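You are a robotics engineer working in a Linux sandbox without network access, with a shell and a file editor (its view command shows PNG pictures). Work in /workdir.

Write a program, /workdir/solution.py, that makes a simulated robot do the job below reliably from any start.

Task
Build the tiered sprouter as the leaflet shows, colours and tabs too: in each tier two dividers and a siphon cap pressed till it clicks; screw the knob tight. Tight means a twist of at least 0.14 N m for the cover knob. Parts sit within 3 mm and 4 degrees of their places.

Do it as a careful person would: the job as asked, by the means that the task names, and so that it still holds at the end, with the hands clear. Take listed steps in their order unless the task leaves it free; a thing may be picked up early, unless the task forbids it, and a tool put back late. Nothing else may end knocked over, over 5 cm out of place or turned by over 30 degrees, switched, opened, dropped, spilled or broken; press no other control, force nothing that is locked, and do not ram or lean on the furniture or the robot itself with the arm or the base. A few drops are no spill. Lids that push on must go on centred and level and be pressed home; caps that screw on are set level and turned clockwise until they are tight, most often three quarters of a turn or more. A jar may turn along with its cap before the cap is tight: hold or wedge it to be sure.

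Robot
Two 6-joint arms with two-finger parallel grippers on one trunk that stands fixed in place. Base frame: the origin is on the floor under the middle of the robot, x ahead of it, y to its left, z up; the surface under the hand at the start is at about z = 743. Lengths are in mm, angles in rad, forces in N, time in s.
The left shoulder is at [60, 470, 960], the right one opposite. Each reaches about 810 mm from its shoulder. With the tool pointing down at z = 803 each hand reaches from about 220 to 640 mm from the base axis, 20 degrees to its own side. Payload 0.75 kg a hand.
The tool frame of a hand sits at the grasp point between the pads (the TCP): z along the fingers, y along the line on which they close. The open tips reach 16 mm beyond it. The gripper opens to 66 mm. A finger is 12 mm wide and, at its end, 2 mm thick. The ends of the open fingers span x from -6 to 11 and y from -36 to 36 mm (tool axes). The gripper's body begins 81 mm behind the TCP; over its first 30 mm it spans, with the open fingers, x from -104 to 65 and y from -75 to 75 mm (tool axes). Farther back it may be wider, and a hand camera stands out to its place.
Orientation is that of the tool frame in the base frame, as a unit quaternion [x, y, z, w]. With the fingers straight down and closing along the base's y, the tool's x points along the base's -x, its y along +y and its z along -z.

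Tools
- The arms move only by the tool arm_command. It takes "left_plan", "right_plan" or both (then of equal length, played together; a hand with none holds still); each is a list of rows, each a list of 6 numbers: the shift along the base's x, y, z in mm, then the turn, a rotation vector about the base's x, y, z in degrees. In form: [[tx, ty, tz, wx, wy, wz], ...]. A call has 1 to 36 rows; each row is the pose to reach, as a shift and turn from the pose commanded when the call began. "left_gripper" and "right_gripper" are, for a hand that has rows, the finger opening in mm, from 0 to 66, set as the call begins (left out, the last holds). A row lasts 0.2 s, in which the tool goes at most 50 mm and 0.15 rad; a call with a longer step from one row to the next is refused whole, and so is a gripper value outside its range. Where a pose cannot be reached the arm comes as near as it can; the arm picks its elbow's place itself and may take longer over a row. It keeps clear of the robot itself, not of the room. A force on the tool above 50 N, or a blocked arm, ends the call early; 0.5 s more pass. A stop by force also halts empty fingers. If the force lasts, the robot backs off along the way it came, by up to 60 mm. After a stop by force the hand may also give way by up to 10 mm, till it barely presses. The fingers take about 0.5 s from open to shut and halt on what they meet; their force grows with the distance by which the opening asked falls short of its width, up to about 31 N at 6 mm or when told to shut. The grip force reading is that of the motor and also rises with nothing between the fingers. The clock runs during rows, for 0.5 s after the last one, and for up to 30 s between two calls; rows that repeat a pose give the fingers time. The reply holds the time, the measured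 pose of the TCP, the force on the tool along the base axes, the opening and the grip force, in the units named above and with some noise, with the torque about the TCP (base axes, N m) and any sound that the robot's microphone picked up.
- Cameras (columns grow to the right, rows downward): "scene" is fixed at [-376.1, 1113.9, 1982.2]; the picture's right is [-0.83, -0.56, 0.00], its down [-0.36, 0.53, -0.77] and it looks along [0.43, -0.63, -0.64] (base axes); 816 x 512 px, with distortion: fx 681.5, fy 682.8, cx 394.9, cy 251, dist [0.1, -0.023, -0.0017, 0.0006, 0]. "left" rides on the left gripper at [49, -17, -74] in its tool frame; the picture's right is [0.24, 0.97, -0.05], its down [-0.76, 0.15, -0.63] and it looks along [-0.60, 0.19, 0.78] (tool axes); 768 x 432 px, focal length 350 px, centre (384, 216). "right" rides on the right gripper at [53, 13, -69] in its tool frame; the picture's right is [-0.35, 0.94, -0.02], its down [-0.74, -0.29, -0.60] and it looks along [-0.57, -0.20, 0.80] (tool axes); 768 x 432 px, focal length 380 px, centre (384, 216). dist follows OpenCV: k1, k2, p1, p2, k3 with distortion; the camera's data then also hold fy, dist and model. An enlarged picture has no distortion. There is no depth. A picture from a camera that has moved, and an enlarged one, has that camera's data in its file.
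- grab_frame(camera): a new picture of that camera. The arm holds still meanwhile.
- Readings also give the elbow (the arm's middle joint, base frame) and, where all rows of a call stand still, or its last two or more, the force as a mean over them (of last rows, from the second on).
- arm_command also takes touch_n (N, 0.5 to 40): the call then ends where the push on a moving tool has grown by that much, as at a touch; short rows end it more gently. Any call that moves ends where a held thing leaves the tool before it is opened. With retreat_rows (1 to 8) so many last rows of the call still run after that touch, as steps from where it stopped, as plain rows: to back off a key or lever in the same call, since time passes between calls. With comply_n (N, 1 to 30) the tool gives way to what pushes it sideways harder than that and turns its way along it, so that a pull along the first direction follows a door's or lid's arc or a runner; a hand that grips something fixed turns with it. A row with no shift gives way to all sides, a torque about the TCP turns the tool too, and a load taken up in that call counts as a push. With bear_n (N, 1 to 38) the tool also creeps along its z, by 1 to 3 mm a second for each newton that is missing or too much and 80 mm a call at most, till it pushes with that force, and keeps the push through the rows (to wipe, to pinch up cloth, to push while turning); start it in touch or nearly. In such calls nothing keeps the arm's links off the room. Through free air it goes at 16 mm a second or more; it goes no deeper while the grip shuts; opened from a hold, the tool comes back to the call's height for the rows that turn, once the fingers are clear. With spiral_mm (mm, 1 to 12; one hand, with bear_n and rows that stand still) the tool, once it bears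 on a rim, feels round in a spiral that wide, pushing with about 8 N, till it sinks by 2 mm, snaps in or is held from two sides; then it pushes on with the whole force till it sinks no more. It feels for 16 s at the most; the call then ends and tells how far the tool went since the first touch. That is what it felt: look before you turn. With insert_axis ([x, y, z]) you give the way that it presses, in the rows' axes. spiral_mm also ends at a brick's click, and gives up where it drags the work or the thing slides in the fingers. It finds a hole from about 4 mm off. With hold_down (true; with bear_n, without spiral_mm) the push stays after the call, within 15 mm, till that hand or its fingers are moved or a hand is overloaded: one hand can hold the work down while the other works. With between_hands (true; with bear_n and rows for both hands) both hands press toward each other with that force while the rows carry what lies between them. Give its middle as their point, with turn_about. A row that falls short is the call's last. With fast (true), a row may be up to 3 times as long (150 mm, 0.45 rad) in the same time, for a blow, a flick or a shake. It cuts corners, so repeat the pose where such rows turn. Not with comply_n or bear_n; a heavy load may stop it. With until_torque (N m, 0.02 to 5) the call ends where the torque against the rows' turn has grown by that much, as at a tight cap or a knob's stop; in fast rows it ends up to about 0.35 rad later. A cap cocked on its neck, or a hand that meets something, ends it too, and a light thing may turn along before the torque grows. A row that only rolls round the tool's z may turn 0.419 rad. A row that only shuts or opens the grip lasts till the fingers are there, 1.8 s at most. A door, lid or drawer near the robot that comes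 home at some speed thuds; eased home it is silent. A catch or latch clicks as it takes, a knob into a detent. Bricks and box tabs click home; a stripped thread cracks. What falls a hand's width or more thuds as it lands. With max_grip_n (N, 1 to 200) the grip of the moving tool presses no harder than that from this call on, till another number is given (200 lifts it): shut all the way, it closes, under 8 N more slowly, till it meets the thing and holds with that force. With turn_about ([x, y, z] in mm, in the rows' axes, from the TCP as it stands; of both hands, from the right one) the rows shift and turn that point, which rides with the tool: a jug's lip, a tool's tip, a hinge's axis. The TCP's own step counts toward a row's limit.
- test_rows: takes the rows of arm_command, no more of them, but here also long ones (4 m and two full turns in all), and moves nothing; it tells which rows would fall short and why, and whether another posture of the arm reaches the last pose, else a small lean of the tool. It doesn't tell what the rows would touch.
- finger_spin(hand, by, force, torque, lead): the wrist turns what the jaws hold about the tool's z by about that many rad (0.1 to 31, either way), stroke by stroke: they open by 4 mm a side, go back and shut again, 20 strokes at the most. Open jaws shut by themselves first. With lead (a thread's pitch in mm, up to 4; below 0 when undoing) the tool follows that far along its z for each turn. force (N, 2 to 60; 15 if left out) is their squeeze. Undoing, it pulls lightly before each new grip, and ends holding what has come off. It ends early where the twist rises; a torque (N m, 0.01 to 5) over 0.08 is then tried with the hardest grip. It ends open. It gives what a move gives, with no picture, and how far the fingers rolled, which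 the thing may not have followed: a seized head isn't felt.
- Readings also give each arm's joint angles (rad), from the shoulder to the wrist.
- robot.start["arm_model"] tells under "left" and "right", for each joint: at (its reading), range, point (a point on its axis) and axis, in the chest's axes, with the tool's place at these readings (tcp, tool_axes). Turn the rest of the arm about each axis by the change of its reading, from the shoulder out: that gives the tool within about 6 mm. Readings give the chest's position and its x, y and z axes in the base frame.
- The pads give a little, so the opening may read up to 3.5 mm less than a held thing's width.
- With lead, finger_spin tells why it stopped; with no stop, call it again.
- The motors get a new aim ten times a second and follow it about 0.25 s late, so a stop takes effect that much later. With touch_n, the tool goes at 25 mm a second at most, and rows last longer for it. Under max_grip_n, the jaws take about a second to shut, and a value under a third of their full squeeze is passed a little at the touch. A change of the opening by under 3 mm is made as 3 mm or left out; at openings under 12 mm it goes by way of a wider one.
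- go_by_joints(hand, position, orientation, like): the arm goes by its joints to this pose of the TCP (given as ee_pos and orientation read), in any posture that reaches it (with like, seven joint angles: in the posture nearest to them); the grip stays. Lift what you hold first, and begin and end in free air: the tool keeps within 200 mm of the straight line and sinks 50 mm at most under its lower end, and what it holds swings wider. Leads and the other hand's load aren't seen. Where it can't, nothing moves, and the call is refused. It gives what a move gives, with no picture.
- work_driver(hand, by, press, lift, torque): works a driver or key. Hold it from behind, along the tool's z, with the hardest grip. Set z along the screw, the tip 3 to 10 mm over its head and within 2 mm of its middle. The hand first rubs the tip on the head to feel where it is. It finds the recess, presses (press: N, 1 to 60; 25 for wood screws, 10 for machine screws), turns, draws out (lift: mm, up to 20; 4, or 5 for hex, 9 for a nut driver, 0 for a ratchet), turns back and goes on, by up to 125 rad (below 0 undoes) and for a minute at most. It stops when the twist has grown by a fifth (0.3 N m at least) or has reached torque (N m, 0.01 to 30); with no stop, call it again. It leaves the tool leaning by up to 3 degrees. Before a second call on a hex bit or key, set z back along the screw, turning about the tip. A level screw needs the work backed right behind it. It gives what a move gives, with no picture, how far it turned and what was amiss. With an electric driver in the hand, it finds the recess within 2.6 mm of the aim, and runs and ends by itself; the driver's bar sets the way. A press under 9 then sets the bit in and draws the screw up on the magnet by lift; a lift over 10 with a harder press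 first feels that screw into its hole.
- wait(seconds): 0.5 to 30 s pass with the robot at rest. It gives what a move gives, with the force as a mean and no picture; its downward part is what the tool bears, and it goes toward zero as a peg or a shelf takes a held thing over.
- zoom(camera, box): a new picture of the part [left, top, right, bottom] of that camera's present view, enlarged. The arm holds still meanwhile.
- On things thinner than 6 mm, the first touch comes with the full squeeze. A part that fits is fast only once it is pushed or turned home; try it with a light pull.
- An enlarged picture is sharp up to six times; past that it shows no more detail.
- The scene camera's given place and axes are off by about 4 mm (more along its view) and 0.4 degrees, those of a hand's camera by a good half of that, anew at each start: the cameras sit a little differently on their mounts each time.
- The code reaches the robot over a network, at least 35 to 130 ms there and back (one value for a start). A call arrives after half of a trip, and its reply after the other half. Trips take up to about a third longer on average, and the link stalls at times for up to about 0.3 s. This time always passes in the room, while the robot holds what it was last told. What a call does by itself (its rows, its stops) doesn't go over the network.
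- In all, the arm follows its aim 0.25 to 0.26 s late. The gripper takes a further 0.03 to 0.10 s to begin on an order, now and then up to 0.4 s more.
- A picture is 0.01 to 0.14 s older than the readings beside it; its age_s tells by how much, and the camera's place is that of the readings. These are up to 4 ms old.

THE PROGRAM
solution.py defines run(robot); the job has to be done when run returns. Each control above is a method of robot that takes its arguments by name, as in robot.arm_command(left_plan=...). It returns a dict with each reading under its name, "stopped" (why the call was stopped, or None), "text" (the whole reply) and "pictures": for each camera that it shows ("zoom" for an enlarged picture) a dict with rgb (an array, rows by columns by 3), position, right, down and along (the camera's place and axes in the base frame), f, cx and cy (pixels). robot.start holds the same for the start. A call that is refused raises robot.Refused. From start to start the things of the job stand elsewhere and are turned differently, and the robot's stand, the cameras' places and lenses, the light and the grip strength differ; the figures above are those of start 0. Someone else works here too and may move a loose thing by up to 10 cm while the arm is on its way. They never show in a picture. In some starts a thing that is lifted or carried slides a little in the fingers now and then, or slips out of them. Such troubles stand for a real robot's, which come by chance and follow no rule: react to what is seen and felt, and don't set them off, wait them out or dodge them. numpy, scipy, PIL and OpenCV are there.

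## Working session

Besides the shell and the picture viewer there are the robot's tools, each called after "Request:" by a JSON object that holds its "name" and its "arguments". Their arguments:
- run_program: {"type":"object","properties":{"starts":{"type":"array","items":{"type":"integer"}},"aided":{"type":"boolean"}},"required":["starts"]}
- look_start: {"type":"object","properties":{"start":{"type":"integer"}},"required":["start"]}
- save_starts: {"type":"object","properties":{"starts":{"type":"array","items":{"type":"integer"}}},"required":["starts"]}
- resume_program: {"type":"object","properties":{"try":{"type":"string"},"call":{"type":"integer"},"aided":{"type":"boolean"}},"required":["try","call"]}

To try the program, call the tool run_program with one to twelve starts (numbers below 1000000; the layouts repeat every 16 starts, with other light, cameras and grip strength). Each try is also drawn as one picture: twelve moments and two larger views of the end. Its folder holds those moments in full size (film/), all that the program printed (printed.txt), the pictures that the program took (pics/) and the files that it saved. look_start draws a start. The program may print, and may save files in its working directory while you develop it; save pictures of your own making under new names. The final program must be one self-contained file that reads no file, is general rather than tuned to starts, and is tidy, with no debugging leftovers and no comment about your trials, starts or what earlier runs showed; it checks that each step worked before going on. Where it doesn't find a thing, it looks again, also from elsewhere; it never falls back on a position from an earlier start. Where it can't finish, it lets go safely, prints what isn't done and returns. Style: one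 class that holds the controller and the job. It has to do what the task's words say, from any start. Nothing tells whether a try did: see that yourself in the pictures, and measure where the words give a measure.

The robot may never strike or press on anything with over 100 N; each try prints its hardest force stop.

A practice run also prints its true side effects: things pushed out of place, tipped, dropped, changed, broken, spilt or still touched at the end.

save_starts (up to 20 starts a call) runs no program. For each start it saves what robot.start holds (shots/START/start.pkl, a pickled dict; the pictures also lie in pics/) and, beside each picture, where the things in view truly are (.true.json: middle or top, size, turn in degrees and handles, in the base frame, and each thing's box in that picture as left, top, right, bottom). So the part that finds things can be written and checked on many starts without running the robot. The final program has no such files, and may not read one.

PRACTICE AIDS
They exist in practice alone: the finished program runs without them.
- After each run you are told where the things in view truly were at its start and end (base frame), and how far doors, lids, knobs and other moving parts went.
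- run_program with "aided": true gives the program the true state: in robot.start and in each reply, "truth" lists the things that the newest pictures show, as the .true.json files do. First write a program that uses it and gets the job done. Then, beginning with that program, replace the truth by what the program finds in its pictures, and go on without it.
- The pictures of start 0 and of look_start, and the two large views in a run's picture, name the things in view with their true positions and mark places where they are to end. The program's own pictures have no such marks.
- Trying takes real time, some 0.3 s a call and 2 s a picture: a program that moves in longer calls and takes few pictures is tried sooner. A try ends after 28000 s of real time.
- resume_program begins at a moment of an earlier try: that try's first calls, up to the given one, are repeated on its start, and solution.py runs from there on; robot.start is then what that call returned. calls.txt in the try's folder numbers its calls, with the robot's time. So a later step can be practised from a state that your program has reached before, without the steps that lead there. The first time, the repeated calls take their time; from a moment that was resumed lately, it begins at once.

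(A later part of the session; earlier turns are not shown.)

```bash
        slopes[:, 0] = sight.thing.sized * (pull * (places - pose[:3, 3])).sum(1) / size
        return ((pixels - sight.pixels) * sight.normals).sum(1), slopes, scale

    def match(self, sight, most):
        """Notes the likeliest edges near each point of a sight, as far out as it may be wrong."""
        slopes = self.slopes(sight)[1][::4]
        doubt = np.sqrt(((slopes @ self.covariance) * slopes).sum(1).max())
        sight.reach = int(min(most, 3 * doubt + 7)) // 2 * 2
        evidence, places = edge_evidence(sight.view.rgb, sight.pixels, sight.normals, sight.tones, sight.reach)
        sight.slide = sight.normals @ best_slide(evidence, sight.normals, sight.reach) if most > 10 else 0
        best = np.argsort(-evidence, 1)[:, :5]
        sight.evidence, sight.places = np.take_along_axis(evidence, best, 1), np.take_along_axis(places, best, 1)

    def fit(self, thing, views):
        """Updates the filter so that the thing's model lies on the views' edges, and tells how well it does."""
        prior, sights = self.state.copy(), []
        for most in (48, 10, 4):
            sights = [sight for sight in (self.sight(view, thing) for view in views) if len(sight.points) > 7]
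            if not sights:
                return Record(quality=0., score=0., share=0., surprise=0., sights=[])
            for sight in sights:
                self.match(sight, most)
            for step, narrowing in enumerate((3, 4, 5, 6.5)):
                normal, pull = 0, 0
                for sight in sights:
                    moved, slopes, scale = self.slopes(sight)
                    blur = np.hypot(max(sight.reach / narrowing, .9), .12 * scale)
                    misses = sight.places - moved[:, None]
                    offsets = misses - np.reshape(sight.slide, (-1, 1)) * (step == 0)
                    odds = sight.evidence * np.exp(-.5 * (offsets / blur[:, None]) ** 2)
                    total = odds.sum(1)
                    sight.weights = 1.12 * total / (total + .12)
                    trust = sight.weights * min(1, 70 / len(total)) / (1 + blur ** 2 / 2 + (.25 * scale) ** 2)
                    normal = normal + slopes.T @ (slopes * trust[:, None])
                    pull = pull + slopes.T @ (trust * (odds * misses).sum(1) / (total + 1e-9))
                used = np.flatnonzero(np.diag(normal))
                square = np.ix_(used, used)
                gain = inv(np.eye(len(used)) + normal[square] @ self.covariance[square])
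                force = gain @ (pull + normal @ (self.state - prior))[used]
                self.state = prior + self.covariance[:, used] @ force
        surprise = force @ self.covariance[square] @ force
        shrunk = self.covariance - self.covariance[:, used] @ gain @ normal[square] @ self.covariance[used]
        self.covariance = (shrunk + shrunk.T) / 2
        counts = np.array([min(sight.sure.sum(), 60) for sight in sights]) + 1e-9
        supports = [support(sight.weights[sight.sure], sight.normals[sight.sure]) for sight in sights]
        return Record(quality=np.average(supports, weights=counts), surprise=surprise, sights=sights,
                      score=np.mean(np.concatenate([sight.weights for sight in sights])),
                      share=max(sight.share for sight in sights))

    def track(self, thing, views, slack=None, least=.6):
        """Looks for the thing close to where it is thought to be. Nothing is learnt unless it is found."""
        memory = self.remember(thing)
        if slack is not None:
            self.loosen(thing, slack, apply(self.pose(thing.parent), TIP) if thing.parent in self.arms else None)
        result = self.fit(thing, views)
        if result.quality > least and result.surprise < 30:
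            return result
        self.recall(thing, memory)
        return None

    def try_poses(self, thing, views, poses, slack=4., least=.62, share=.45, tipped=.004):
        """Fits a loose thing from each of the poses and keeps the best fit, if it is good. Returns the fits."""
        memory, results = self.remember(thing), []
        for pose in poses:
            swing = min(slack / thing.model.radius, .25)
            self.put(thing, self.table, pose, (slack, slack, 5, tipped, tipped, swing))
            result = self.fit(thing, views)
            result.memory = self.remember(thing)
            self.recall(thing, memory)
            if result.quality > least and result.surprise < 30 and result.share > share:
                results.append(result)
        results.sort(key=lambda result: -result.score)
        if results:
            self.recall(thing, results[0].memory)
        return results

    def uncovered(self, view, but=None):
        """Mask of the pixels that show neither a finger nor a known thing."""
        view.pose = self.pose(view.arm.camera)
        mask = np.ones(view.size[::-1], 'u1')
        for thing in self.occluders():
            if thing is not but:
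                placing = self.placing(thing)
                for solid in thing.model.solids:
                    pixels, local = project(view, apply(placing, solid))
                    if local[:, Z].min() > 0 or thing.parent is view.arm:
                        fill_hull(mask, pixels, 0)
        return cv2.erode(mask, np.ones((5, 5)))

    def likeness(self, view, thing, free):
        """For each pixel: from 1 where it looks like the thing to -1 where it doesn't."""
        sure, level = tone_measures(view.rgb, thing.tone)
        if thing.model is DIVIDER:
            width = int(14 * view.f / (view.pose[Z, 3] - self.level(self.board))) | 1
            sure = sure * ramp(cv2.morphologyEx(level, cv2.MORPH_TOPHAT, np.ones((width, width))), .08, .3)
        elif thing.tone == 'white':
            grey = view.rgb.min(2)
            usual = np.percentile(grey[(free * sure > .5) & (grey > 35)], 30) if (free * sure > .5).any() else 255
            sure = sure * ramp(grey / min(usual, 125), 1.15, 1.45)
        return (2 * sure - 1) * free

    def spot(self, view, thing, stance, near=None, radius=150.):
        """Poses, best first, in which the thing would explain a patch of the view, resting in this stance."""
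        model, cell, ground = thing.model, thing.model.cell, self.level(self.table) + 6
        likeness = self.likeness(view, thing, self.uncovered(view, thing))
        eye = view.pose[:3, 3]
        near, radius = (eye[:2], 1.5 * (eye[Z] - ground)) if near is None else (near[:2], radius)
        low, high = np.maximum(near - radius, MAP_LOW), np.minimum(near + radius, MAP_HIGH)
        if (high - low).min() < 20:
            return []
        yaws = model.yaws[:1] if model.twins is None and abs(stance[Z, Z]) > .9 else model.yaws
        turned = turn(Z, yaws) @ self.sized(stance)
        thin = model is DIVIDER and stance is UPRIGHT
        solids = [apply(self.placing(thing, turned), solid) for solid in ([model.edges[0].points] if thin else model.solids)]
        z = ground + max(solid[..., Z].max() for solid in solids)
        half, tile = int((1.15 * model.radius + 1.3 * min(model.height, 30)) / cell), int(100 / cell)
        flat = from_above(view, cv2.blur(likeness, (2, 2)), low - half * cell, high + half * cell, cell, z)
        scores, which = np.zeros((2, len(flat) - 2 * half, flat.shape[1] - 2 * half))
        for i, j in np.mgrid[:len(scores):tile, :scores.shape[1]:tile].reshape(2, -1).T:
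            patch = flat[i:i + tile + 2 * half, j:j + tile + 2 * half]
            place = np.array([*(low + cell * (np.array([i, j]) + np.array(patch.shape) / 2 - half)), ground])
            for k in range(len(yaws)):
                inside = np.zeros((2 * half + 1,) * 2, 'f4')
                for solid in solids:
                    rays = solid[k] + place - eye
                    shadow = (eye + rays * ((z - eye[Z]) / rays[:, 2:]) - place)[:, :2]
                    fill_hull(inside, shadow[:, ::-1] / cell + half, 1)
                if (patch > 0).sum() < .3 * inside.sum():
                    break
                rim = cv2.dilate(inside, np.ones((7, 7))) - inside
                score = cv2.matchTemplate(patch, .6 * inside / inside.sum() - .4 * rim / rim.sum(), cv2.TM_CCORR)
                here = np.s_[i:i + tile, j:j + tile]
                which[here][score > scores[here]] = k
                scores[here] = np.maximum(score, scores[here])
        poses = []
        while scores.max() > .33 and len(poses) < 9:
            peak = np.unravel_index(scores.argmax(), scores.shape)
            k = int(which[peak])
            poses.append(shift(*(low + cell * np.array(peak)), ground) @ turned[k])
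            footprint = np.vstack([solid[k] for solid in solids])[:, None] * 1.5 + circle(4, 0, count=6)
            fill_hull(scores, (footprint.reshape(-1, 3)[:, :2] / cell + peak)[:, ::-1], 0)
        return poses

    def discover(self, view, things, near=None, radius=150.):
        """Looks all over the view for those of the things that aren't known."""
        for kind in {(id(thing.model), thing.tone): thing for thing in things if not thing.known}.values():
            missing = [t for t in things if t.model is kind.model and t.tone == kind.tone and not t.known]
            poses = [pose for stance in kind.model.stances for pose in self.spot(view, kind, stance, near, radius)]
            failures = 0
            while missing and poses and failures < 3:
                close = [norm(self.middle(kind, pose) - self.middle(kind, poses[0])) < 12 for pose in poses]
                rivals = [pose for pose, is_close in zip(poses, close) if is_close]
                poses = [pose for pose, is_close in zip(poses, close) if not is_close]
                if self.try_poses(missing[0], [view], rivals, share=.7 if kind.tone == 'white' else .55):
                    missing.pop(0)
                else:
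                    failures += 1

    def map_ground(self, view):
        """Notes where the view shows bare table, bare board or something else."""
        free = self.uncovered(view)
        z = self.level(self.table) + 4
        rgb = from_above(view, cv2.blur(view.rgb, (3, 3)), MAP_LOW, MAP_HIGH, MAP_CELL, z) + 1
        cells = MAP_LOW + MAP_CELL * np.moveaxis(np.indices(rgb.shape[:2]), 0, -1)
        distance = norm(cells - view.pose[:2, 3], axis=2) / (view.pose[Z, 3] - z)
        seen = (from_above(view, free, MAP_LOW, MAP_HIGH, MAP_CELL, z) > .99) & (distance < 1.4)
        warmth = np.log(rgb[..., 0] / rgb[..., 2])
        inner = seen & (cells[..., X] > 340) & (self.beyond(cells) < 0)
        if inner.sum() < 500:
            return
        grey = np.median(rgb[inner & (warmth < np.percentile(warmth[inner], 5) + .12)], 0)
        warmth -= np.log(grey[0] / grey[2])
        light = rgb.sum(2) / grey.sum()
        kind = np.where((abs(warmth) < .16) & (light > .55) & (light < 1.5), TABLE,
                        np.where((warmth > .2) & (warmth < .9) & (light > .8), BOARD, 0))
        for k, votes in enumerate(self.ground_votes):
            votes += (seen & (kind == k)) / (1 + distance ** 2)

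E
cat > dev/p3.py <<'E'
    # ------------------------------------------------------------ moving

    def read(self, reply):
        """Takes in a reply's readings. The farther a hand has moved, the less is known of its remaining error."""
        self.reply = reply
        for arm in self.arms:
            joints = np.delete(reply[f'{arm.name}_joint angles'], 2)
            if arm is self.left:
                joints[[0, 3, 5]] *= -1
            frames = links(arm.shoulder, joints)
            slopes = self.tool_slopes(frames)[:3]
            miss = reply[f'{arm.name}_ee_pos'] - frames[-1][:3, 3]
            joints += slopes.T @ np.linalg.solve(slopes @ slopes.T + 2e4 * np.eye(3), miss)
            if arm.joints is not None:
                kept = np.exp(-norm((joints - arm.joints) * (2, 2, 1.5, 1, 1, .5)))
                self.state[arm.at] *= kept
                self.covariance[arm.at] *= kept
                self.covariance[:, arm.at] *= kept
                self.covariance[arm.at, arm.at] += (1 - kept ** 2) * np.square(WANDER)
            arm.joints, arm.load = joints, levers(frames)
            arm.width, arm.force = reply[f'{arm.name}_width'], np.array(reply[f'{arm.name}_force'])
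            for side, finger in arm.fingers.items():
                finger.home = shift(y=side * arm.width / 2)

    @staticmethod
    def tool_slopes(frames):
        """How each joint shifts and turns the tool."""
        slopes = joint_twists(frames)
        slopes[:3] += np.cross(slopes[3:].T, frames[-1][:3, 3]).T
        return slopes

    def other(self, arm):
        return self.right if arm is self.left else self.left

    def solve(self, arm, poses):
        """The joint readings at which the tool truly has the poses, and the strain of that (infinite: impossible)."""
        offsets, sag, stand = np.split(self.state[arm.errors], [6, 12])
        joints, stretch = joints_for(arm.shoulder + stand, poses @ inv(nudged(arm.home, self.state[arm.at])))
        joints = joints - offsets - sag * levers(links(arm.shoulder, joints))
        room = np.minimum(joints - LOWEST_JOINTS, HIGHEST_JOINTS - joints).min(-1)
        strain = ramp(stretch, STRETCH - 25, STRETCH) ** 2 + ramp(room, .25, 0) ** 2 + .02 * joints[..., 5] ** 2
        return joints, np.where((stretch < STRETCH) & (room > 0), strain, np.inf)

    def tool_at(self, arm, joints):
        """The tool's true poses at these joint readings."""
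        offsets, sag, stand = np.split(self.state[arm.errors], [6, 12])
        true = joints + offsets + sag * levers(links(arm.shoulder, joints))
        return links(arm.shoulder + stand, true)[-1] @ nudged(arm.home, self.state[arm.at])

    def send(self, arm, aims, **options):
        """Commands a row for each set of joint angles, with more between them where a step would be too long."""
        rows = []
        for start, end in zip([arm.aim, *aims], aims):
            step = change_between(*links(arm.shoulder, np.array([start, end]))[-1])
            count = int(max(norm(step[:3]) / 48, norm(step[3:]) / .145)) + 1
            rows += list(np.linspace(start, end, count + 1)[1:])
        for first in range(0, len(rows), 36):
            chunk = np.array([arm.aim, *rows[first:first + 36]])
            origin, *poses = links(arm.shoulder, chunk)[-1]
            plan = [(change_between(origin, pose) * np.repeat([1, 180 / pi], 3)).tolist() for pose in poses]
            self.read(self.robot.arm_command(**{f'{arm.name}_plan': plan}, **options))
            arm.aim = chunk[-1]
            if self.reply['stopped']:
                self.resume(arm)
                return False
        return True

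    def resume(self, arm):
        """After a stop the robot commands the pose that it measured."""
        arm.aim, arm.bias = arm.joints.copy(), np.zeros(6)

    def follow(self, arm, waypoints, pace=1., opening=None, push=0., free=True):
        """Goes through joint readings, commanding each joint as far off as its sag and friction need.

        The pace is a share of the top speed. At the end the tool pushes down with so many N, if it meets something.
        """
        path = np.array([arm.joints, *waypoints])
        poses = links(arm.shoulder, path)[-1]
        steps = [change_between(start, end) for start, end in zip(poses, poses[1:])]
        spans = [max(norm(step[:3]) / 44, norm(step[3:]) / .135, abs(change).max() / .16, 1e-3)
                 for step, change in zip(steps, np.diff(path, axis=0))]
        marks = np.r_[0, np.cumsum(spans)]
        times, speed = [marks[-1]], .05
        while times[-1] > speed:
            times.append(times[-1] - speed)
            speed = min(2.6 * speed, pace)
        times = np.array([0, *times[::-1]])
        rows = np.transpose([np.interp(times, marks, joint) for joint in path.T])
        legs = np.diff(path, axis=0)[np.clip(np.searchsorted(marks, times) - 1, 0, len(steps) - 1)]
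        rising, falling = resting_lags(arm.shoulder, rows)
        lag, aims = arm.joints - arm.aim - arm.bias, []
        for row, leg, up, down in zip(rows, legs, rising, falling):
            lag = np.where(leg > 1e-9, up, np.where(leg < -1e-9, down, np.clip(lag, up, down)))
            aims.append(row - arm.bias - lag)
        if push:
            bend = -push * self.tool_slopes(links(arm.shoulder, path[-1]))[Z] / STIFFNESS
            aims += list(np.linspace(aims[-1], aims[-1] + bend, int(push / 4) + 2)[1:])
        options = {}
        if opening is not None and opening != arm.opening:
            arm.opening, options = opening, {f'{arm.name}_gripper': float(opening), 'max_grip_n': 200}
        finished = self.send(arm, [*aims, aims[-1]], **options)
        if finished and free:
            lag = arm.joints - arm.aim - arm.bias
            expected = np.where(legs[-1] > 1e-9, rising[-1], np.where(legs[-1] < -1e-9, falling[-1],
                                                                      np.clip(lag, rising[-1], falling[-1])))
            arm.bias += np.clip(.6 * (lag - expected), -.02, .02)
        return finished

    def economical(self, arm, pose):
        """Joint readings for a pose, leaving still those joints whose coarse steps would do more harm than good."""
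        joints = self.solve(arm, pose)[0]
        slopes = self.tool_slopes(links(arm.shoulder, joints)) / np.array([.3, .3, 1., .008, .008, .005])[:, None]
        best = (np.inf, None)
        for moving in np.indices((2,) * 6).reshape(6, -1).T.astype(bool):
            change = np.zeros(6)
            change[moving] = np.linalg.lstsq(slopes[:, moving], slopes @ (joints - arm.joints), rcond=None)[0]
            cost = ((slopes @ (joints - arm.joints - change)) ** 2).sum() + ((.0011 * slopes[:, moving]) ** 2).sum()
            best = min(best, (cost, change), key=lambda choice: choice[0])
        return arm.joints + best[1]

    def glide(self, arm, pose, pace=.35, tries=1, tolerance=.5, **options):
        """A short straight move, repeated till the tool is over the place to within the tolerance."""
        for attempt in range(tries):
            miss = change_between(self.pose(arm), pose)
            joints = self.economical(arm, pose)
            close = norm(miss[:2]) < tolerance and abs(miss[Z]) < 3 * tolerance and norm(miss[3:]) < .03 * tolerance
            if attempt and (close or (joints == arm.joints).all()):
                break
            if not self.follow(arm, [joints], pace, **options):
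                return False
        return True

    def grip(self, arm, opening, force=200):
        arm.opening = opening
        return self.send(arm, [arm.aim] * (2 if force == 200 else 6), max_grip_n=force,
                         **{f'{arm.name}_gripper': float(opening)})

    def beyond(self, points):
        """How far points lie beyond the area of the parts, where the leaflet or anything else may stand."""
        corners = [apply(self.placing(t), t.model.corners)[:, :2] for t in self.known() if t.parent not in self.arms]
        corners = np.vstack([self.area, *corners])
        hull = ConvexHull(corners)
        self.area = corners[hull.vertices]
        return (points[..., :2] @ hull.equations[:, :2].T + hull.equations[:, 2]).max(-1)

    def clearance(self, arm, poses, opening, load=None, ignore=()):
        """For each tool pose, the least room round the fingers and round the rest of the hand, with its load."""
        spheres = hand_spheres(opening, arm.camera.home)
        if load:
            held = apply(inv(self.pose(arm)) @ self.placing(load), load.model.corners)
            pairs = np.random.default_rng(0).integers(len(held), size=(2, 150))
            spheres = np.vstack([spheres, np.pad(np.vstack([held, held[pairs].mean(0)]), ((0, 0), (0, 1)))])
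        points, radii = apply(poses, spheres[:, :3]), spheres[:, 3]
        height = points[..., Z] - self.level(self.table)
        room = np.where(radii > 0, height - 9, np.inf)
        outside = self.beyond(points) - 15
        room = np.minimum(room, np.where(outside > -radii, np.maximum(.45 * height - .9 * outside, height - 290), np.inf))
        room = np.minimum(room, np.maximum(points[..., X] - 175, points[..., Z] - 835))
        for thing in self.known():
            if thing is not load and thing not in ignore:
                near = norm(points - self.middle(thing), axis=-1) < 1.1 * thing.model.radius + radii + 40
                depth = depth_in(thing.model, apply(inv(self.placing(thing)), points[near])) * self.size()
                room[near] = np.minimum(room[near], depth)
        other = self.other(arm)
        body = np.vstack([hand_spheres(0, other.camera.home)[:9], [0, 0, -25, 35 + other.width / 2]])
        gaps = norm(points[..., None, :] - apply(self.pose(other), body[:, :3]), axis=-1) - body[:, 3] - 15
        room = np.minimum(room, gaps.min(-1)) - radii
        return room[..., radii == 0].min(-1), room[..., radii > 0].min(-1)

    def travel(self, arm, pose, opening=None):
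        """Goes to a pose through free air, no higher than it takes to clear everything."""
        start, goal = self.pose(arm), self.solve(arm, pose)[0]
        widest = max(arm.width, opening or 0)
        best = (-np.inf, None)
        for z in min(start[Z, 3], pose[Z, 3]) + np.array([0, 20, 40, 65, 95, 130, 170, 220, 280]):
            lifted = [self.solve(arm, shift(z=z - end[Z, 3]) @ end)[0] for end in (start, pose) if z > end[Z, 3] + 5]
            waypoints = np.clip([*lifted, goal], LOWEST_JOINTS - .05, HIGHEST_JOINTS + .02)
            steps = np.vstack([np.linspace(a, b, int(abs(b - a).max() / .04) + 2)
                               for a, b in zip([arm.joints, *waypoints], waypoints)])
            poses = self.tool_at(arm, steps)
            room = np.minimum(*self.clearance(arm, poses, widest, arm.held))
            away = [norm(poses[:, :2, 3] - end[:2, 3], axis=1) + 60 * abs(steps[:, 5] - joints[5])
                    for end, joints in ((start, arm.joints), (pose, goal))]
            wanted = np.minimum(np.minimum(room[0] + .4 * away[0], room[-1] + .4 * away[1]) - 3, 22)
            spare = (room - wanted).min()
            if spare > best[0] + 2:
                best = (spare, waypoints)
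            if spare >= 0:
                break
        return self.follow(arm, best[1], opening=opening)

    def vantage(self, arm, point, distance, elevation, bearing=None):
        """A free pose from which the arm's camera sees the point between the fingers, or None."""
        bearings, elevations, stretches = np.meshgrid(around(36), elevation + np.array([0, -7, 7, -14, 14, -25]),
                                                      (1, 1.2, 1.5))
        poses = (shift(*point) @ turn(Z, bearings) @ turn(Y, radians(elevations - 90)) @ DOWN
                 @ shift(z=-distance * stretches) @ inv(arm.gaze))
        joints, cost = self.solve(arm, poses)
        cost += abs(elevations - elevation) / 10 + 3 * (stretches - 1) + .6 * abs(joints - arm.joints).max(-1)
        if bearing is not None:
            cost += 4 * np.arccos(np.cos(bearings[..., None] - bearing)).min(-1)
        order = np.argsort(cost, None)[:np.isfinite(cost).sum()]
        for batch in np.array_split(order, len(order) // 12 + 1):
            choices = poses.reshape(-1, 4, 4)[batch]
            for pose, room in zip(choices, np.minimum(*self.clearance(arm, choices, OPEN))):
                if room > 18:
                    return pose
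        return None

    def view_from(self, arm, point, distance, elevation, bearing=None):
        pose = self.vantage(arm, point, distance, elevation, bearing)
        return pose is not None and self.travel(arm, pose, OPEN)

    def park(self, arm):
        self.travel(arm, shift(*arm.shoulder + (290, 0, 40)) @ DOWN, OPEN)

E
cat > dev/p4.py <<'E'
    # ------------------------------------------------------------ finding the parts

    def begin(self):
        """Takes both hands to a known commanded pose over their own sides."""
        for arm in self.arms:
            pose = shift(*arm.shoulder) @ turn(Z, -.5 * np.sign(arm.shoulder[Y])) @ shift(290, 0, 45) @ DOWN
            self.read(self.robot.go_by_joints(hand=arm.name, position=pose[:3, 3].tolist(),
                                              orientation=Rotation.from_matrix(pose[:3, :3]).as_quat().tolist()))
            arm.aim = joints_for(arm.shoulder, pose)[0]

    def nearest_arm(self, point):
        return self.left if point[Y] > 0 else self.right

    def scan(self, arm, wanted=()):
        """Takes a wide picture, gets its bearings from the known things in it, and looks for the wanted ones."""
        view = self.look(arm)
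        for finger in arm.fingers.values():
            self.track(finger, [view])
        shares = {thing.name: self.sight(view, thing).share for thing in self.known(self.large)}
        for thing in sorted(self.known(self.large), key=lambda t: (t.tone == 'white') * .3 - shares[t.name]):
            if shares[thing.name] > .45:
                self.track(thing, [view], least=.68)
        self.discover(view, wanted)
        return view

    def search(self, things, near=None):
        """Looks over the table, place by place, till the things are known."""
        places = [(x, y) for x, y in ((430, 200), (430, -230), (430, 10), (430, -420), (330, 400), (560, 370),
                                      (580, 170), (300, 170), (310, -300), (580, -200), (570, -430), (230, 430),
                                      (680, 330), (470, 520), (300, -10), (310, -480), (600, -10), (450, -560))]
        if near is not None:
            places = sorted([tuple(near[:2]), *places], key=lambda place: norm(place - near[:2]))
        for place in places:
            if len(self.known(things)) == len(things):
                return True
            arm = self.nearest_arm(place)
            if self.view_from(arm, (*place, self.level(self.board)), 330, 68):
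                self.scan(arm, things)
        return len(self.known(things)) == len(things)

    def survey(self):
        self.begin()
        self.search(self.large)
        for thing in self.known(self.large):
            for arm in self.arms if thing is self.base else [self.nearest_arm(self.middle(thing))]:
                outward = np.arctan2(*(self.middle(thing) - arm.shoulder)[1::-1])
                for swing in (-.9, .9):
                    self.view_from(arm, self.middle(thing), 270, 62, [outward + swing])
                    view = self.look(arm, [thing], 25)
                    self.track(thing, [view])
                self.park(arm)
        self.search(self.parts)

    def build(self):
        self.survey()


def run(robot):
    Builder(robot).build()
E
sed -i 's/^TABLE, BOARD = 1, 2/TABLE, BOARD = 1, 2\nWANDER = (1.2, 1.2, 1.2, .005, .005, .005)/; s/^        self.reply = robot.start/        self.area = block((0, 430), (-700, 700), (0,))[:, :2]\n        self.reply = robot.start/' dev/p2.py
cat > dev/dbg.py <<'E'


# ======================================================== development only
import os, pickle, time, sys, traceback, copy
np.set_printoptions(precision=1, suppress=True, linewidth=200)
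LOG = None
def log(*a):
    global LOG
    if LOG is None: LOG = open('log.txt', 'w') if not os.environ.get('OFFLINE') else sys.stdout
    print(*a, file=LOG, flush=True)
class Tap:
    def __init__(s, robot, n=0): s.r = robot; s.start = robot.start; s.Refused = robot.Refused; s.n = n; s.truth = robot.start.get('truth'); s.clock = 0
    def __getattr__(s, name):
        def call(**kw):
            out = getattr(s.r, name)(**kw); s.n += 1; s.clock = out.get('clock', s.clock)
            if out.get('truth') and out['pictures']: s.truth = out['truth']
            extra = [l for l in out['text'].split('\n') if not l.startswith(('clock', 'left', 'right', 'chest', 'truth'))] if not out['pictures'] else []
            if out.get('stopped') or extra: log(f'  #{s.n} {name}:', out.get('stopped'), ' | '.join(extra)[:400])
            return out
        return call
def overlay(b, sights, im=None):
    for s in sights:
        if not hasattr(s.view, 'im'): s.view.im = np.ascontiguousarray((255 * (s.view.rgb[..., ::-1] / 255) ** .8).astype('u1'))
        s.view.pose = b.pose(s.view.arm.camera)
        for p, w in zip(project(s.view, apply(b.placing(s.thing), s.points))[0], s.weights):
            cv2.circle(s.view.im, tuple(np.clip(p * 16, -9e4, 9e4).astype(int).tolist()), 14, (255, 80, 0) if w > .5 else (255, 0, 255), -1, cv2.LINE_AA, 4)
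        cv2.imwrite(f'ov/{s.view.n:04d}.jpg', s.view.im)
TRUE = {'base': ('sprouter base', (0, -.9, 21)), 'cover': ('sprouter cover', (0, 0, 15.5)), 'knob': ('cover knob', (0, 0, 9.5)), 'divider': ('bed divider', (0, 0, 12)), 'siphon': ('siphon cap', (0, 0, 10))}
class Dbg(Builder):
    def snap(s, name, **more):
        d = {k: v for k, v in s.__dict__.items() if k not in ('robot', 'reply')}
        pickle.dump((d, more), open(f'snap/{name}.pkl', 'wb'))
    def look(s, arm, *a, **k):
        v = Builder.look(s, arm, *a, **k); v.n = s.robot.n
        s.snap(f'{v.n:04d}', arm=arm.name, f=v.f, centre=v.centre, truth=s.robot.truth)
        return v
    def off(s, thing):
        name, c = TRUE.get(thing.name.split()[0], (thing.name, (9, 0, 20)))
        p = apply(s.placing(thing), c); T = [t for t in (s.robot.truth or []) if t['name'] == name]
        if not T: return f'at {p}'
        t = min(T, key=lambda t: norm(p - t['centre'])); M = s.pose(thing); per = 360 if thing.model in (TIER, BASE) else 180
        dy = (np.degrees(np.arctan2(M[1, 0], M[0, 0])) - t['yaw'] + per / 2) % per - per / 2
        return f"at {p.round()} err {p - t['centre']}" + (f' yaw {dy:.1f}' if thing.model.twins is not None else '') + f" tilt {np.degrees(lean(M)):.1f}/{t.get('tilt')}"
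    def fit(s, thing, views):
        t0 = time.process_time(); r = Builder.fit(s, thing, views)
        if r.sights: overlay(s, r.sights)
        if thing.sized or r.quality < .6:
            log(f'  #{[v.n for v in views]} {"".join(v.arm.name[0] for v in views)} {thing.name}: q {r.quality:.2f} sc {r.score:.2f} sh {r.share:.2f} su {r.surprise:.0f} s {s.size():.3f}', s.off(thing) if thing.sized else '')
        return r
def traced(name, snap=False):
    f = getattr(Builder, name, None)
    if f is None: return
    def g(s, *a, **k):
        brief = lambda v: v.name if hasattr(v, 'name') else [brief(w) for w in v] if isinstance(v, list) and len(v) < 4 else v[:3, 3].round().tolist() if np.ndim(v) == 2 and np.shape(v) == (4, 4) else np.round(v, 2).tolist() if isinstance(v, (int, float, tuple)) or (isinstance(v, np.ndarray) and v.size < 4) else v if isinstance(v, str) else '.'
        n = s.robot.n; log(f'#{n} t={s.robot.clock:.0f} cpu={time.process_time():.0f} {name}', *[brief(v) for v in a])
        if snap: s.snap(f'{name}_{n:04d}')
        r = f(s, *a, **k)
        if isinstance(r, (bool, np.bool_)) and not r: log(f'  #{s.robot.n} {name} FAILED')
        return r
    setattr(Dbg, name, g)
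def restore(path, robot=None):
    d, more = pickle.load(open(path, 'rb')); b = Dbg.__new__(Dbg); b.__dict__.update(d); b.robot = robot or Record(n=0, clock=0, truth=more.get('truth'))
    for t in b.parts: t.model = {'base': BASE, 'cover': COVER, 'knob': KNOB, 'divider': DIVIDER, 'siphon': CAP}.get(t.name.split()[0], TIER)
    for a in b.arms:
        for k, f in a.fingers.items(): f.model = FINGERS[k]
    return b, more
def run(robot):
    os.makedirs('ov', exist_ok=True); os.makedirs('snap', exist_ok=True); cv2.setNumThreads(1)
    if RESUME:
        b = restore(RESUME, Tap(robot, int(RESUME[-8:-4])))[0]; b.read(robot.start)
    else: b = Dbg(Tap(robot))
    try: exec(MAIN, globals(), {'b': b})
    except Exception: log(traceback.format_exc()); print(traceback.format_exc()[-700:])
    b.snap(f'end_{b.robot.n:04d}'); log('END', b.robot.n, b.robot.clock, 'cpu', time.process_time())
for n in 'search discover scan view_from park'.split(): traced(n)
for n in 'survey'.split(): traced(n, True)
E
cat > mk.sh <<'E'
#!/bin/bash
# mk.sh final | mk.sh [main code] [resume snapshot]
cd /workdir
if [ "$1" = final ]; then cat dev/p[1-9].py > solution.py; else
cat dev/p[1-9].py dev/dbg.py > solution.py
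python3 - "${1:-b.build()}" "$2" >> solution.py <<'P'
import sys,os
print('MAIN =',repr(sys.argv[1])); print('RESUME =',repr(os.path.abspath(sys.argv[2]) if sys.argv[2] else None))
P
cp solution.py tmp/sol.py
fi
python3 -c "import runpy; runpy.run_path('solution.py')"
E
chmod +x mk.sh; ./mk.sh
```

```text
(no output)
```

Request:
{"name": "run_program", "arguments": {"starts": [0], "aided": true}}

```text
start 0: the program ran to its end; ended at 116 s after 48 calls; force stops 0; side effects: none; picture: runs/012_start0/film.png
truly, at the start (base frame, mm): sprouter base middle [462.0, 69.0, 765.0], turned 125.0 degrees; green tier middle [489.0, 279.0, 772.0], turned 101.0 degrees; bed divider middle [414.0, -337.0, 764.0], turned 106.0 degrees; bed divider middle [419.0, -367.0, 764.0], turned 97.0 degrees; yellow tier middle [376.0, -219.0, 772.0], turned 115.0 degrees; bed divider middle [417.0, -414.0, 764.0], turned 99.0 degrees; bed divider middle [555.0, -330.0, 764.0], turned 99.0 degrees; orange tier middle [534.0, -190.0, 772.0], turned -73.0 degrees; bed divider middle [554.0, -377.0, 764.0], turned 105.0 degrees; bed divider middle [570.0, -402.0, 764.0], turned 101.0 degrees; sprouter cover middle [358.0, 253.0, 767.0], turned -78.0 degrees; siphon cap middle [483.0, 399.0, 760.0], turned -14.0 degrees; siphon cap middle [481.0, 463.0, 760.0], turned 129.0 degrees; siphon cap middle [340.0, 431.0, 760.0], turned -74.0 degrees; cover knob middle [285.0, 352.0, 761.0], turned -162.0 degrees; divider board middle [467.0, -269.0, 753.0], turned -81.0 degrees
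truly, at the end (base frame, mm): sprouter base middle [462.0, 69.0, 765.0], turned 125.0 degrees; green tier middle [489.0, 279.0, 772.0], turned 101.0 degrees; bed divider middle [414.0, -337.0, 764.0], turned 106.0 degrees; bed divider middle [419.0, -367.0, 764.0], turned 97.0 degrees; yellow tier middle [376.0, -219.0, 772.0], turned 115.0 degrees; bed divider middle [417.0, -414.0, 764.0], turned 99.0 degrees; bed divider middle [555.0, -330.0, 764.0], turned 99.0 degrees; orange tier middle [534.0, -190.0, 772.0], turned -73.0 degrees; bed divider middle [554.0, -377.0, 764.0], turned 105.0 degrees; bed divider middle [570.0, -402.0, 764.0], turned 101.0 degrees; sprouter cover middle [358.0, 253.0, 767.0], turned -78.0 degrees; siphon cap middle [483.0, 399.0, 760.0], turned -14.0 degrees; siphon cap middle [481.0, 463.0, 760.0], turned 129.0 degrees; siphon cap middle [340.0, 431.0, 760.0], turned -74.0 degrees; cover knob middle [285.0, 352.0, 761.0], turned -162.0 degrees; siphon board middle [413.0, 315.0, 748.0], turned -79.0 degrees
iews)} {thing.name}: q {r.quality:.2f} sc {r.score:.2f} sh {r.share:.2f} su {r.surprise:.0f} s {s.size():.3f}', s.off(thing) if thing.sized else '')
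                                                                                                                                                                                     ~~~~~^^^^^^^
  File "solution.py", line 1081, in off
    t = min(T, key=lambda t: norm(p - t['centre'])); M = s.pose(thing); per = 360 if thing.model in (TIER, BASE) else 180
                                                                                     ^^^^^^^^^^^^^^^^^^^^^^^^^^^
ValueError: operands could not be broadcast together with shapes (160,3) (200,3)
```

```bash
cd /workdir; cut -c1-150 runs/012_start0/log.txt | head -120
```

```text
#0 t=0 cpu=0 survey
#2 t=3 cpu=0 search .
#2 t=3 cpu=0 view_from left [430.0, 200.0, 751.2] 330 68
#3 t=5 cpu=0 scan left .
  #[4] l frame 40: q 0.00 sc 0.00 sh 0.00 su 0 s 1.000 
  #[4] l frame 46: q 0.00 sc 0.00 sh 0.00 su 0 s 1.000 
#4 t=5 cpu=0 discover . .
  #[4] l green tier: q 0.94 sc 0.80 sh 0.67 su 8 s 0.971 at [495. 279. 778.] err [5.6 0.1 5.6] yaw -1.4 tilt 0.1/0
  #[4] l cover: q 0.99 sc 1.00 sh 0.76 su 1 s 0.963 at [369. 257. 771.] err [10.5  4.1  3.8] yaw -1.4 tilt 0.0/0
  #[4] l base: q 0.54 sc 0.58 sh 0.91 su 4 s 0.967 at [704. 172. 777.] err [241.7 102.5  12.3] yaw -114.0 tilt 0.0/0
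  #[4] l base: q 0.98 sc 0.98 sh 0.50 su 4 s 0.981 at [466.  71. 769.] err [4.4 1.9 3.7] yaw -0.9 tilt 0.1/0
  #[4] l base: q 0.28 sc 0.39 sh 0.77 su 1 s 0.946 at [743. -44. 776.] err [ 280.7 -113.4   11.2] yaw -114.5 tilt 0.0/0
#4 t=5 cpu=3 view_from right [430.0, -230.0, 758.62] 330 68
#5 t=10 cpu=3 scan right .
  #[6] r frame 79: q 0.00 sc 0.00 sh 0.00 su 0 s 0.963 
  #[6] r frame 85: q 0.00 sc 0.00 sh 0.00 su 0 s 0.963 
#6 t=10 cpu=3 discover . .
  #[6] r yellow tier: q 0.96 sc 0.66 sh 0.98 su 0 s 0.968 at [ 381. -223.  777.] err [ 4.8 -3.9  5.4] yaw -0.6 tilt 0.0/0
  #[6] r orange tier: q 0.84 sc 0.73 sh 0.92 su 2 s 0.969 at [ 534. -195.  780.] err [ 0.5 -5.3  7.5] yaw -0.5 tilt 0.1/0
  #[6] r base: q 0.65 sc 0.80 sh 0.51 su 3 s 0.976 at [728. -69. 780.] err [ 266.5 -137.8   14.9] yaw -22.4 tilt 0.1/0
#6 t=10 cpu=6 view_from left [430.0, 10.0, 760.27] 330 68
#7 t=16 cpu=6 scan left .
  #[8] l frame 40: q 0.00 sc 0.00 sh 0.00 su 0 s 0.969 
  #[8] l frame 46: q 0.00 sc 0.00 sh 0.00 su 0 s 0.969 
  #[8] l orange tier: q 0.90 sc 0.74 sh 0.66 su 7 s 0.999 at [ 537. -193.  774.] err [ 3.4 -3.3  1.7] yaw -1.2 tilt 0.1/0
  #[8] l green tier: q 0.87 sc 0.80 sh 0.45 su 2 s 1.002 at [498. 279. 774.] err [ 8.7 -0.4  2. ] yaw -0.6 tilt 0.3/0
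#8 t=16 cpu=6 discover . .
  #[8] l base: q 0.98 sc 0.99 sh 0.79 su 3 s 1.000 at [469.  66. 767.] err [ 7.3 -2.8  1.8] yaw -0.1 tilt 0.1/0
#8 t=16 cpu=7 view_from left [500.0, 269.46, 774.76] 270 62 [-1.33]
  #[10] l green tier: q 0.68 sc 0.55 sh 0.86 su 11 s 0.991 at [498. 277. 775.] err [ 8.5 -2.2  2.5] yaw -0.3 tilt 0.4/0
#10 t=20 cpu=7 view_from left [499.18, 268.01, 774.49] 270 62 [0.47]
  #[12] l green tier: q 0.86 sc 0.70 sh 0.83 su 3 s 0.993 at [498. 277. 774.] err [ 8.7 -2.   1.9] yaw -0.4 tilt 0.5/0
#12 t=25 cpu=7 park left
#13 t=28 cpu=7 view_from right [384.61, -226.16, 774.32] 270 62 [-0.26]
  #[15] r yellow tier: q 0.80 sc 0.62 sh 0.84 su 4 s 0.994 at [ 381. -219.  775.] err [5.1 0.4 3.1] yaw -1.0 tilt 0.1/0
#15 t=30 cpu=7 view_from right [384.76, -226.81, 775.07] 270 62 [1.54]
  #[17] r yellow tier: q 0.80 sc 0.62 sh 0.98 su 0 s 0.994 at [ 381. -219.  775.] err [5.2 0.5 2.9] yaw -1.0 tilt 0.1/0
#17 t=34 cpu=7 park right
#18 t=38 cpu=7 view_from right [535.7, -183.21, 777.52] 270 62 [-0.36]
  #[20] r orange tier: q 0.85 sc 0.65 sh 0.85 su 0 s 0.994 at [ 538. -192.  778.] err [ 4.3 -1.9  5.6] yaw -0.7 tilt 0.2/0
#20 t=42 cpu=7 view_from right [535.77, -183.29, 777.58] 270 62 [1.44]
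  #[22] r orange tier: q 0.93 sc 0.68 sh 0.91 su 2 s 0.995 at [ 538. -192.  778.] err [ 4.5 -2.   6. ] yaw -0.7 tilt 0.2/0
#22 t=46 cpu=7 park right
#23 t=50 cpu=7 view_from left [365.77, 251.8, 768.52] 270 62 [-1.52]
  #[25] l cover: q 0.99 sc 0.99 sh 1.00 su 2 s 0.994 at [366. 252. 769.] err [ 7.7 -1.2  2.3] yaw -0.2 tilt 0.2/0
#25 t=54 cpu=7 view_from left [365.7, 251.76, 769.32] 270 62 [0.28]
  #[27] l cover: q 0.99 sc 0.99 sh 1.00 su 7 s 0.996 at [365. 252. 769.] err [ 7.  -1.2  2.5] yaw -0.0 tilt 0.3/0
#27 t=58 cpu=7 park left
#28 t=62 cpu=7 view_from left [467.84, 65.44, 767.84] 270 62 [-1.68]
  #[30] l base: q 0.80 sc 0.87 sh 0.87 su 1 s 0.996 at [469.  66. 768.] err [ 6.6 -3.   2.7] yaw 0.1 tilt 0.1/0
#30 t=65 cpu=8 view_from left [467.86, 65.52, 767.68] 270 62 [0.12]
  #[32] l base: q 0.97 sc 0.98 sh 0.78 su 6 s 0.994 at [468.  66. 768.] err [ 6.4 -2.8  3.1] yaw -0.0 tilt 0.3/0
#32 t=70 cpu=8 park left
#33 t=74 cpu=8 view_from right [467.69, 65.73, 768.11] 270 62 [0.02]
  #[35] r base: q 0.98 sc 0.98 sh 0.79 su 9 s 0.997 at [468.  67. 768.] err [ 6.1 -1.9  3.5] yaw -0.4 tilt 0.4/0
#35 t=79 cpu=8 view_from right [467.39, 66.62, 768.47] 270 62 [1.82]
  #[37] r base: q 0.96 sc 0.97 sh 0.83 su 5 s 0.999 at [468.  67. 767.] err [ 6.3 -1.7  2.4] yaw -0.3 tilt 0.3/0
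#37 t=83 cpu=8 park right
#38 t=87 cpu=8 search .
#38 t=87 cpu=8 view_from left [430.0, 200.0, 754.62] 330 68
#39 t=90 cpu=8 scan left .
  #[40] l frame 40: q 0.00 sc 0.00 sh 0.00 su 0 s 0.999 
  #[40] l frame 46: q 0.00 sc 0.00 sh 0.00 su 0 s 0.999 
  #[40] l green tier: q 0.81 sc 0.66 sh 0.74 su 3 s 0.998 at [498. 279. 774.] err [ 8.9 -0.1  2.2] yaw -0.4 tilt 0.8/0
  #[40] l orange tier: q 0.77 sc 0.78 sh 0.61 su 1 s 0.998 at [ 538. -193.  775.] err [ 4.2 -3.3  2.8] yaw -0.5 tilt 0.1/0
  #[40] l base: q 0.97 sc 0.98 sh 0.89 su 7 s 0.997 at [468.  67. 769.] err [ 5.9 -2.1  4. ] yaw -0.3 tilt 0.2/0
  #[40] l cover: q 0.99 sc 0.99 sh 0.65 su 1 s 0.997 at [365. 253. 771.] err [6.9 0.4 4.3] yaw -0.3 tilt 0.3/0
#40 t=90 cpu=8 discover . .
  #[40] l divider 1: q 0.35 sc 0.38 sh 1.00 su 1 s 0.996 at [674. -90. 768.] err [118.8 240.3   4.3] yaw -87.1 tilt 0.0/0
  #[40] l divider 1: q 0.20 sc 0.42 sh 0.50 su 4 s 0.996 at [ 709. -168.  773.] err [154.  162.    9.4] yaw -51.9 tilt 0.0/0
  #[40] l siphon cap 1: q 0.96 sc 0.96 sh 0.72 su 1 s 0.997 at [491. 397. 766.] err [ 7.9 -2.3  5.5] tilt 0.1/90
  #[40] l siphon cap 1: q 0.87 sc 0.90 sh 1.00 su 1 s 0.996 at [494. 399. 757.] err [11.4  0.5 -2.6] tilt 90.0/90
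  #[40] l siphon cap 1: q 0.66 sc 0.69 sh 1.00 su 1 s 0.997 at [490. 396. 765.] err [ 7.1 -2.8  5. ] tilt 179.9/90
#40 t=90 cpu=10 view_from right [430.0, -230.0, 755.39] 330 68
#41 t=96 cpu=10 scan right .
  #[42] r frame 79: q 0.00 sc 0.00 sh 0.00 su 0 s 0.997 
  #[42] r frame 85: q 0.00 sc 0.00 sh 0.00 su 0 s 0.997 
  #[42] r yellow tier: q 0.93 sc 0.58 sh 0.90 su 0 s 0.997 at [ 381. -221.  773.] err [ 4.6 -2.1  0.9] yaw -0.8 tilt 0.2/0
  #[42] r orange tier: q 0.96 sc 0.83 sh 0.81 su 2 s 0.997 at [ 538. -193.  776.] err [ 4.5 -3.2  3.5] yaw -0.6 tilt 0.2/0
  #[42] r base: q 0.64 sc 0.78 sh 0.56 su 6 s 0.995 at [468.  67. 770.] err [ 6.2 -1.5  5. ] yaw -0.3 tilt 0.3/0
#42 t=96 cpu=10 discover . .
  #[42] r divider 1: q 0.98 sc 0.98 sh 1.00 su 0 s 0.997 at [ 418. -339.  766.] err [ 3.9 -2.   1.5] yaw -0.9 tilt 0.0/0
  #[42] r divider 2: q 0.99 sc 0.99 sh 0.98 su 0 s 0.997 at [ 422. -369.  765.] err [ 3.2 -2.2  1. ] yaw -0.1 tilt 0.0/0
  #[42] r divider 3: q 0.92 sc 0.98 sh 1.00 su 1 s 0.997 at [ 574. -405.  766.] err [ 4.1 -2.5  1.8] yaw -0.5 tilt 0.1/0
  #[42] r divider 4: q 0.97 sc 0.99 sh 0.88 su 1 s 0.996 at [ 558. -380.  765.] err [ 3.9 -3.1  0.6] yaw -0.3 tilt 0.1/0
  #[42] r divider 5: q 0.99 sc 0.97 sh 0.69 su 0 s 0.996 at [ 420. -416.  763.] err [ 2.7 -1.7 -0.7] yaw -1.0 tilt 0.1/0
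  #[42] r divider 5: q 0.48 sc 0.41 sh 1.00 su 3 s 0.996 at [ 674. -134.  771.] err [119.1 195.9   6.9] yaw -87.6 tilt 0.0/0
  #[42] r divider 5: q 0.41 sc 0.42 sh 1.00 su 3 s 0.996 at [ 683. -127.  764.] err [127.5 202.6   0.1] yaw -87.6 tilt 0.0/0
#42 t=96 cpu=14 view_from left [430.0, 10.0, 755.68] 330 68
#43 t=103 cpu=15 scan left .
  #[44] l frame 40: q 0.00 sc 0.00 sh 0.00 su 0 s 0.996 
  #[44] l frame 46: q 0.00 sc 0.00 sh 0.00 su 0 s 0.996 
  #[44] l orange tier: q 0.88 sc 0.77 sh 0.89 su 2 s 0.996 at [ 538. -193.  775.] err [ 4.1 -2.6  3.4] yaw -0.7 tilt 0.2/0
  #[44] l base: q 0.99 sc 0.99 sh 0.82 su 2 s 0.996 at [468.  67. 768.] err [ 6.4 -1.9  3.3] yaw -0.3 tilt 0.2/0
  #[44] l green tier: q 0.84 sc 0.91 sh 0.51 su 2 s 0.995 at [498. 279. 774.] err [ 9.5 -0.   2.4] yaw -0.4 tilt 0.8/0
#44 t=103 cpu=15 discover . .
  #[44] l divider 5: q 0.36 sc 0.40 sh 1.00 su 2 s 0.995 at [ 673. -103.  770.] err [118.2 227.4   5.5] yaw -87.5 tilt 0.0/0
#44 t=103 cpu=17 view_from right [430.0, -420.0, 755.76] 330 68
#45 t=108 cpu=17 scan right .
  #[46] r frame 79: q 0.00 sc 0.00 sh 0.00 su 0 s 0.995 
  #[46] r frame 85: q 0.00 sc 0.00 sh 0.00 su 0 s 0.995 
#46 t=108 cpu=17 discover . .
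  #[46] r divider 5: q 0.99 sc 1.00 sh 1.00 su 0 s 0.995 at [ 420. -418.  766.] err [ 3.3 -4.3  2.3] yaw -0.8 tilt 0.0/0
  #[46] r divider 6: q 0.97 sc 0.93 sh 1.00 su 0 s 0.996 at [ 562. -335.  765.] err [ 6.8 -4.6  1.1] yaw -0.8 tilt 0.0/0
#46 t=108 cpu=20 view_from left [330.0, 400.0, 755.74] 330 68
#47 t=115 cpu=20 scan left .
  #[48] l frame 40: q 0.00 sc 0.00 sh 0.00 su 0 s 0.996 
  #[48] l frame 46: q 0.00 sc 0.00 sh 0.00 su 0 s 0.996 
  #[48] l green tier: q 0.92 sc 0.69 sh 0.84 su 1 s 0.995 at [499. 279. 774.] err [ 9.5 -0.   2.4] yaw -0.4 tilt 0.8/0
  #[48] l cover: q 0.72 sc 0.75 sh 1.00 su 4 s 0.996 at [365. 254. 771.] err [7.5 0.8 4.3] yaw -0.3 tilt 0.3/0
  #[48] l base: q 0.81 sc 0.84 sh 0.90 su 10 s 0.995 at [469.  67. 769.] err [ 6.5 -2.   4. ] yaw -0.3 tilt 0.2/0
#48 t=115 cpu=20 discover . .
  #[48] l siphon cap 2: q 0.88 sc 0.92 sh 0.72 su 1 s 0.995 at [348. 432. 766.] err [7.9 1.  6.4] tilt 0.1/90
  #[48] l siphon cap 2: q 0.97 sc 0.98 sh 0.79 su 2 s 0.995 at [350. 430. 755.] err [ 9.8 -1.3 -4.7] tilt 90.0/90
  #[48] l siphon cap 2: q 0.63 sc 0.66 sh 1.00 su 1 s 0.995 at [347. 433. 767.] err [7.4 1.7 6.9] tilt 179.9/90
Traceback (most recent call last):
  File "solution.py", line 1112, in run
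    try: exec(MAIN, globals(), {'b': b})
         ~~~~^^^^^^^^^^^^^^^^^^^^^^^^^^^
  File "<string>", line 1, in <module>
```

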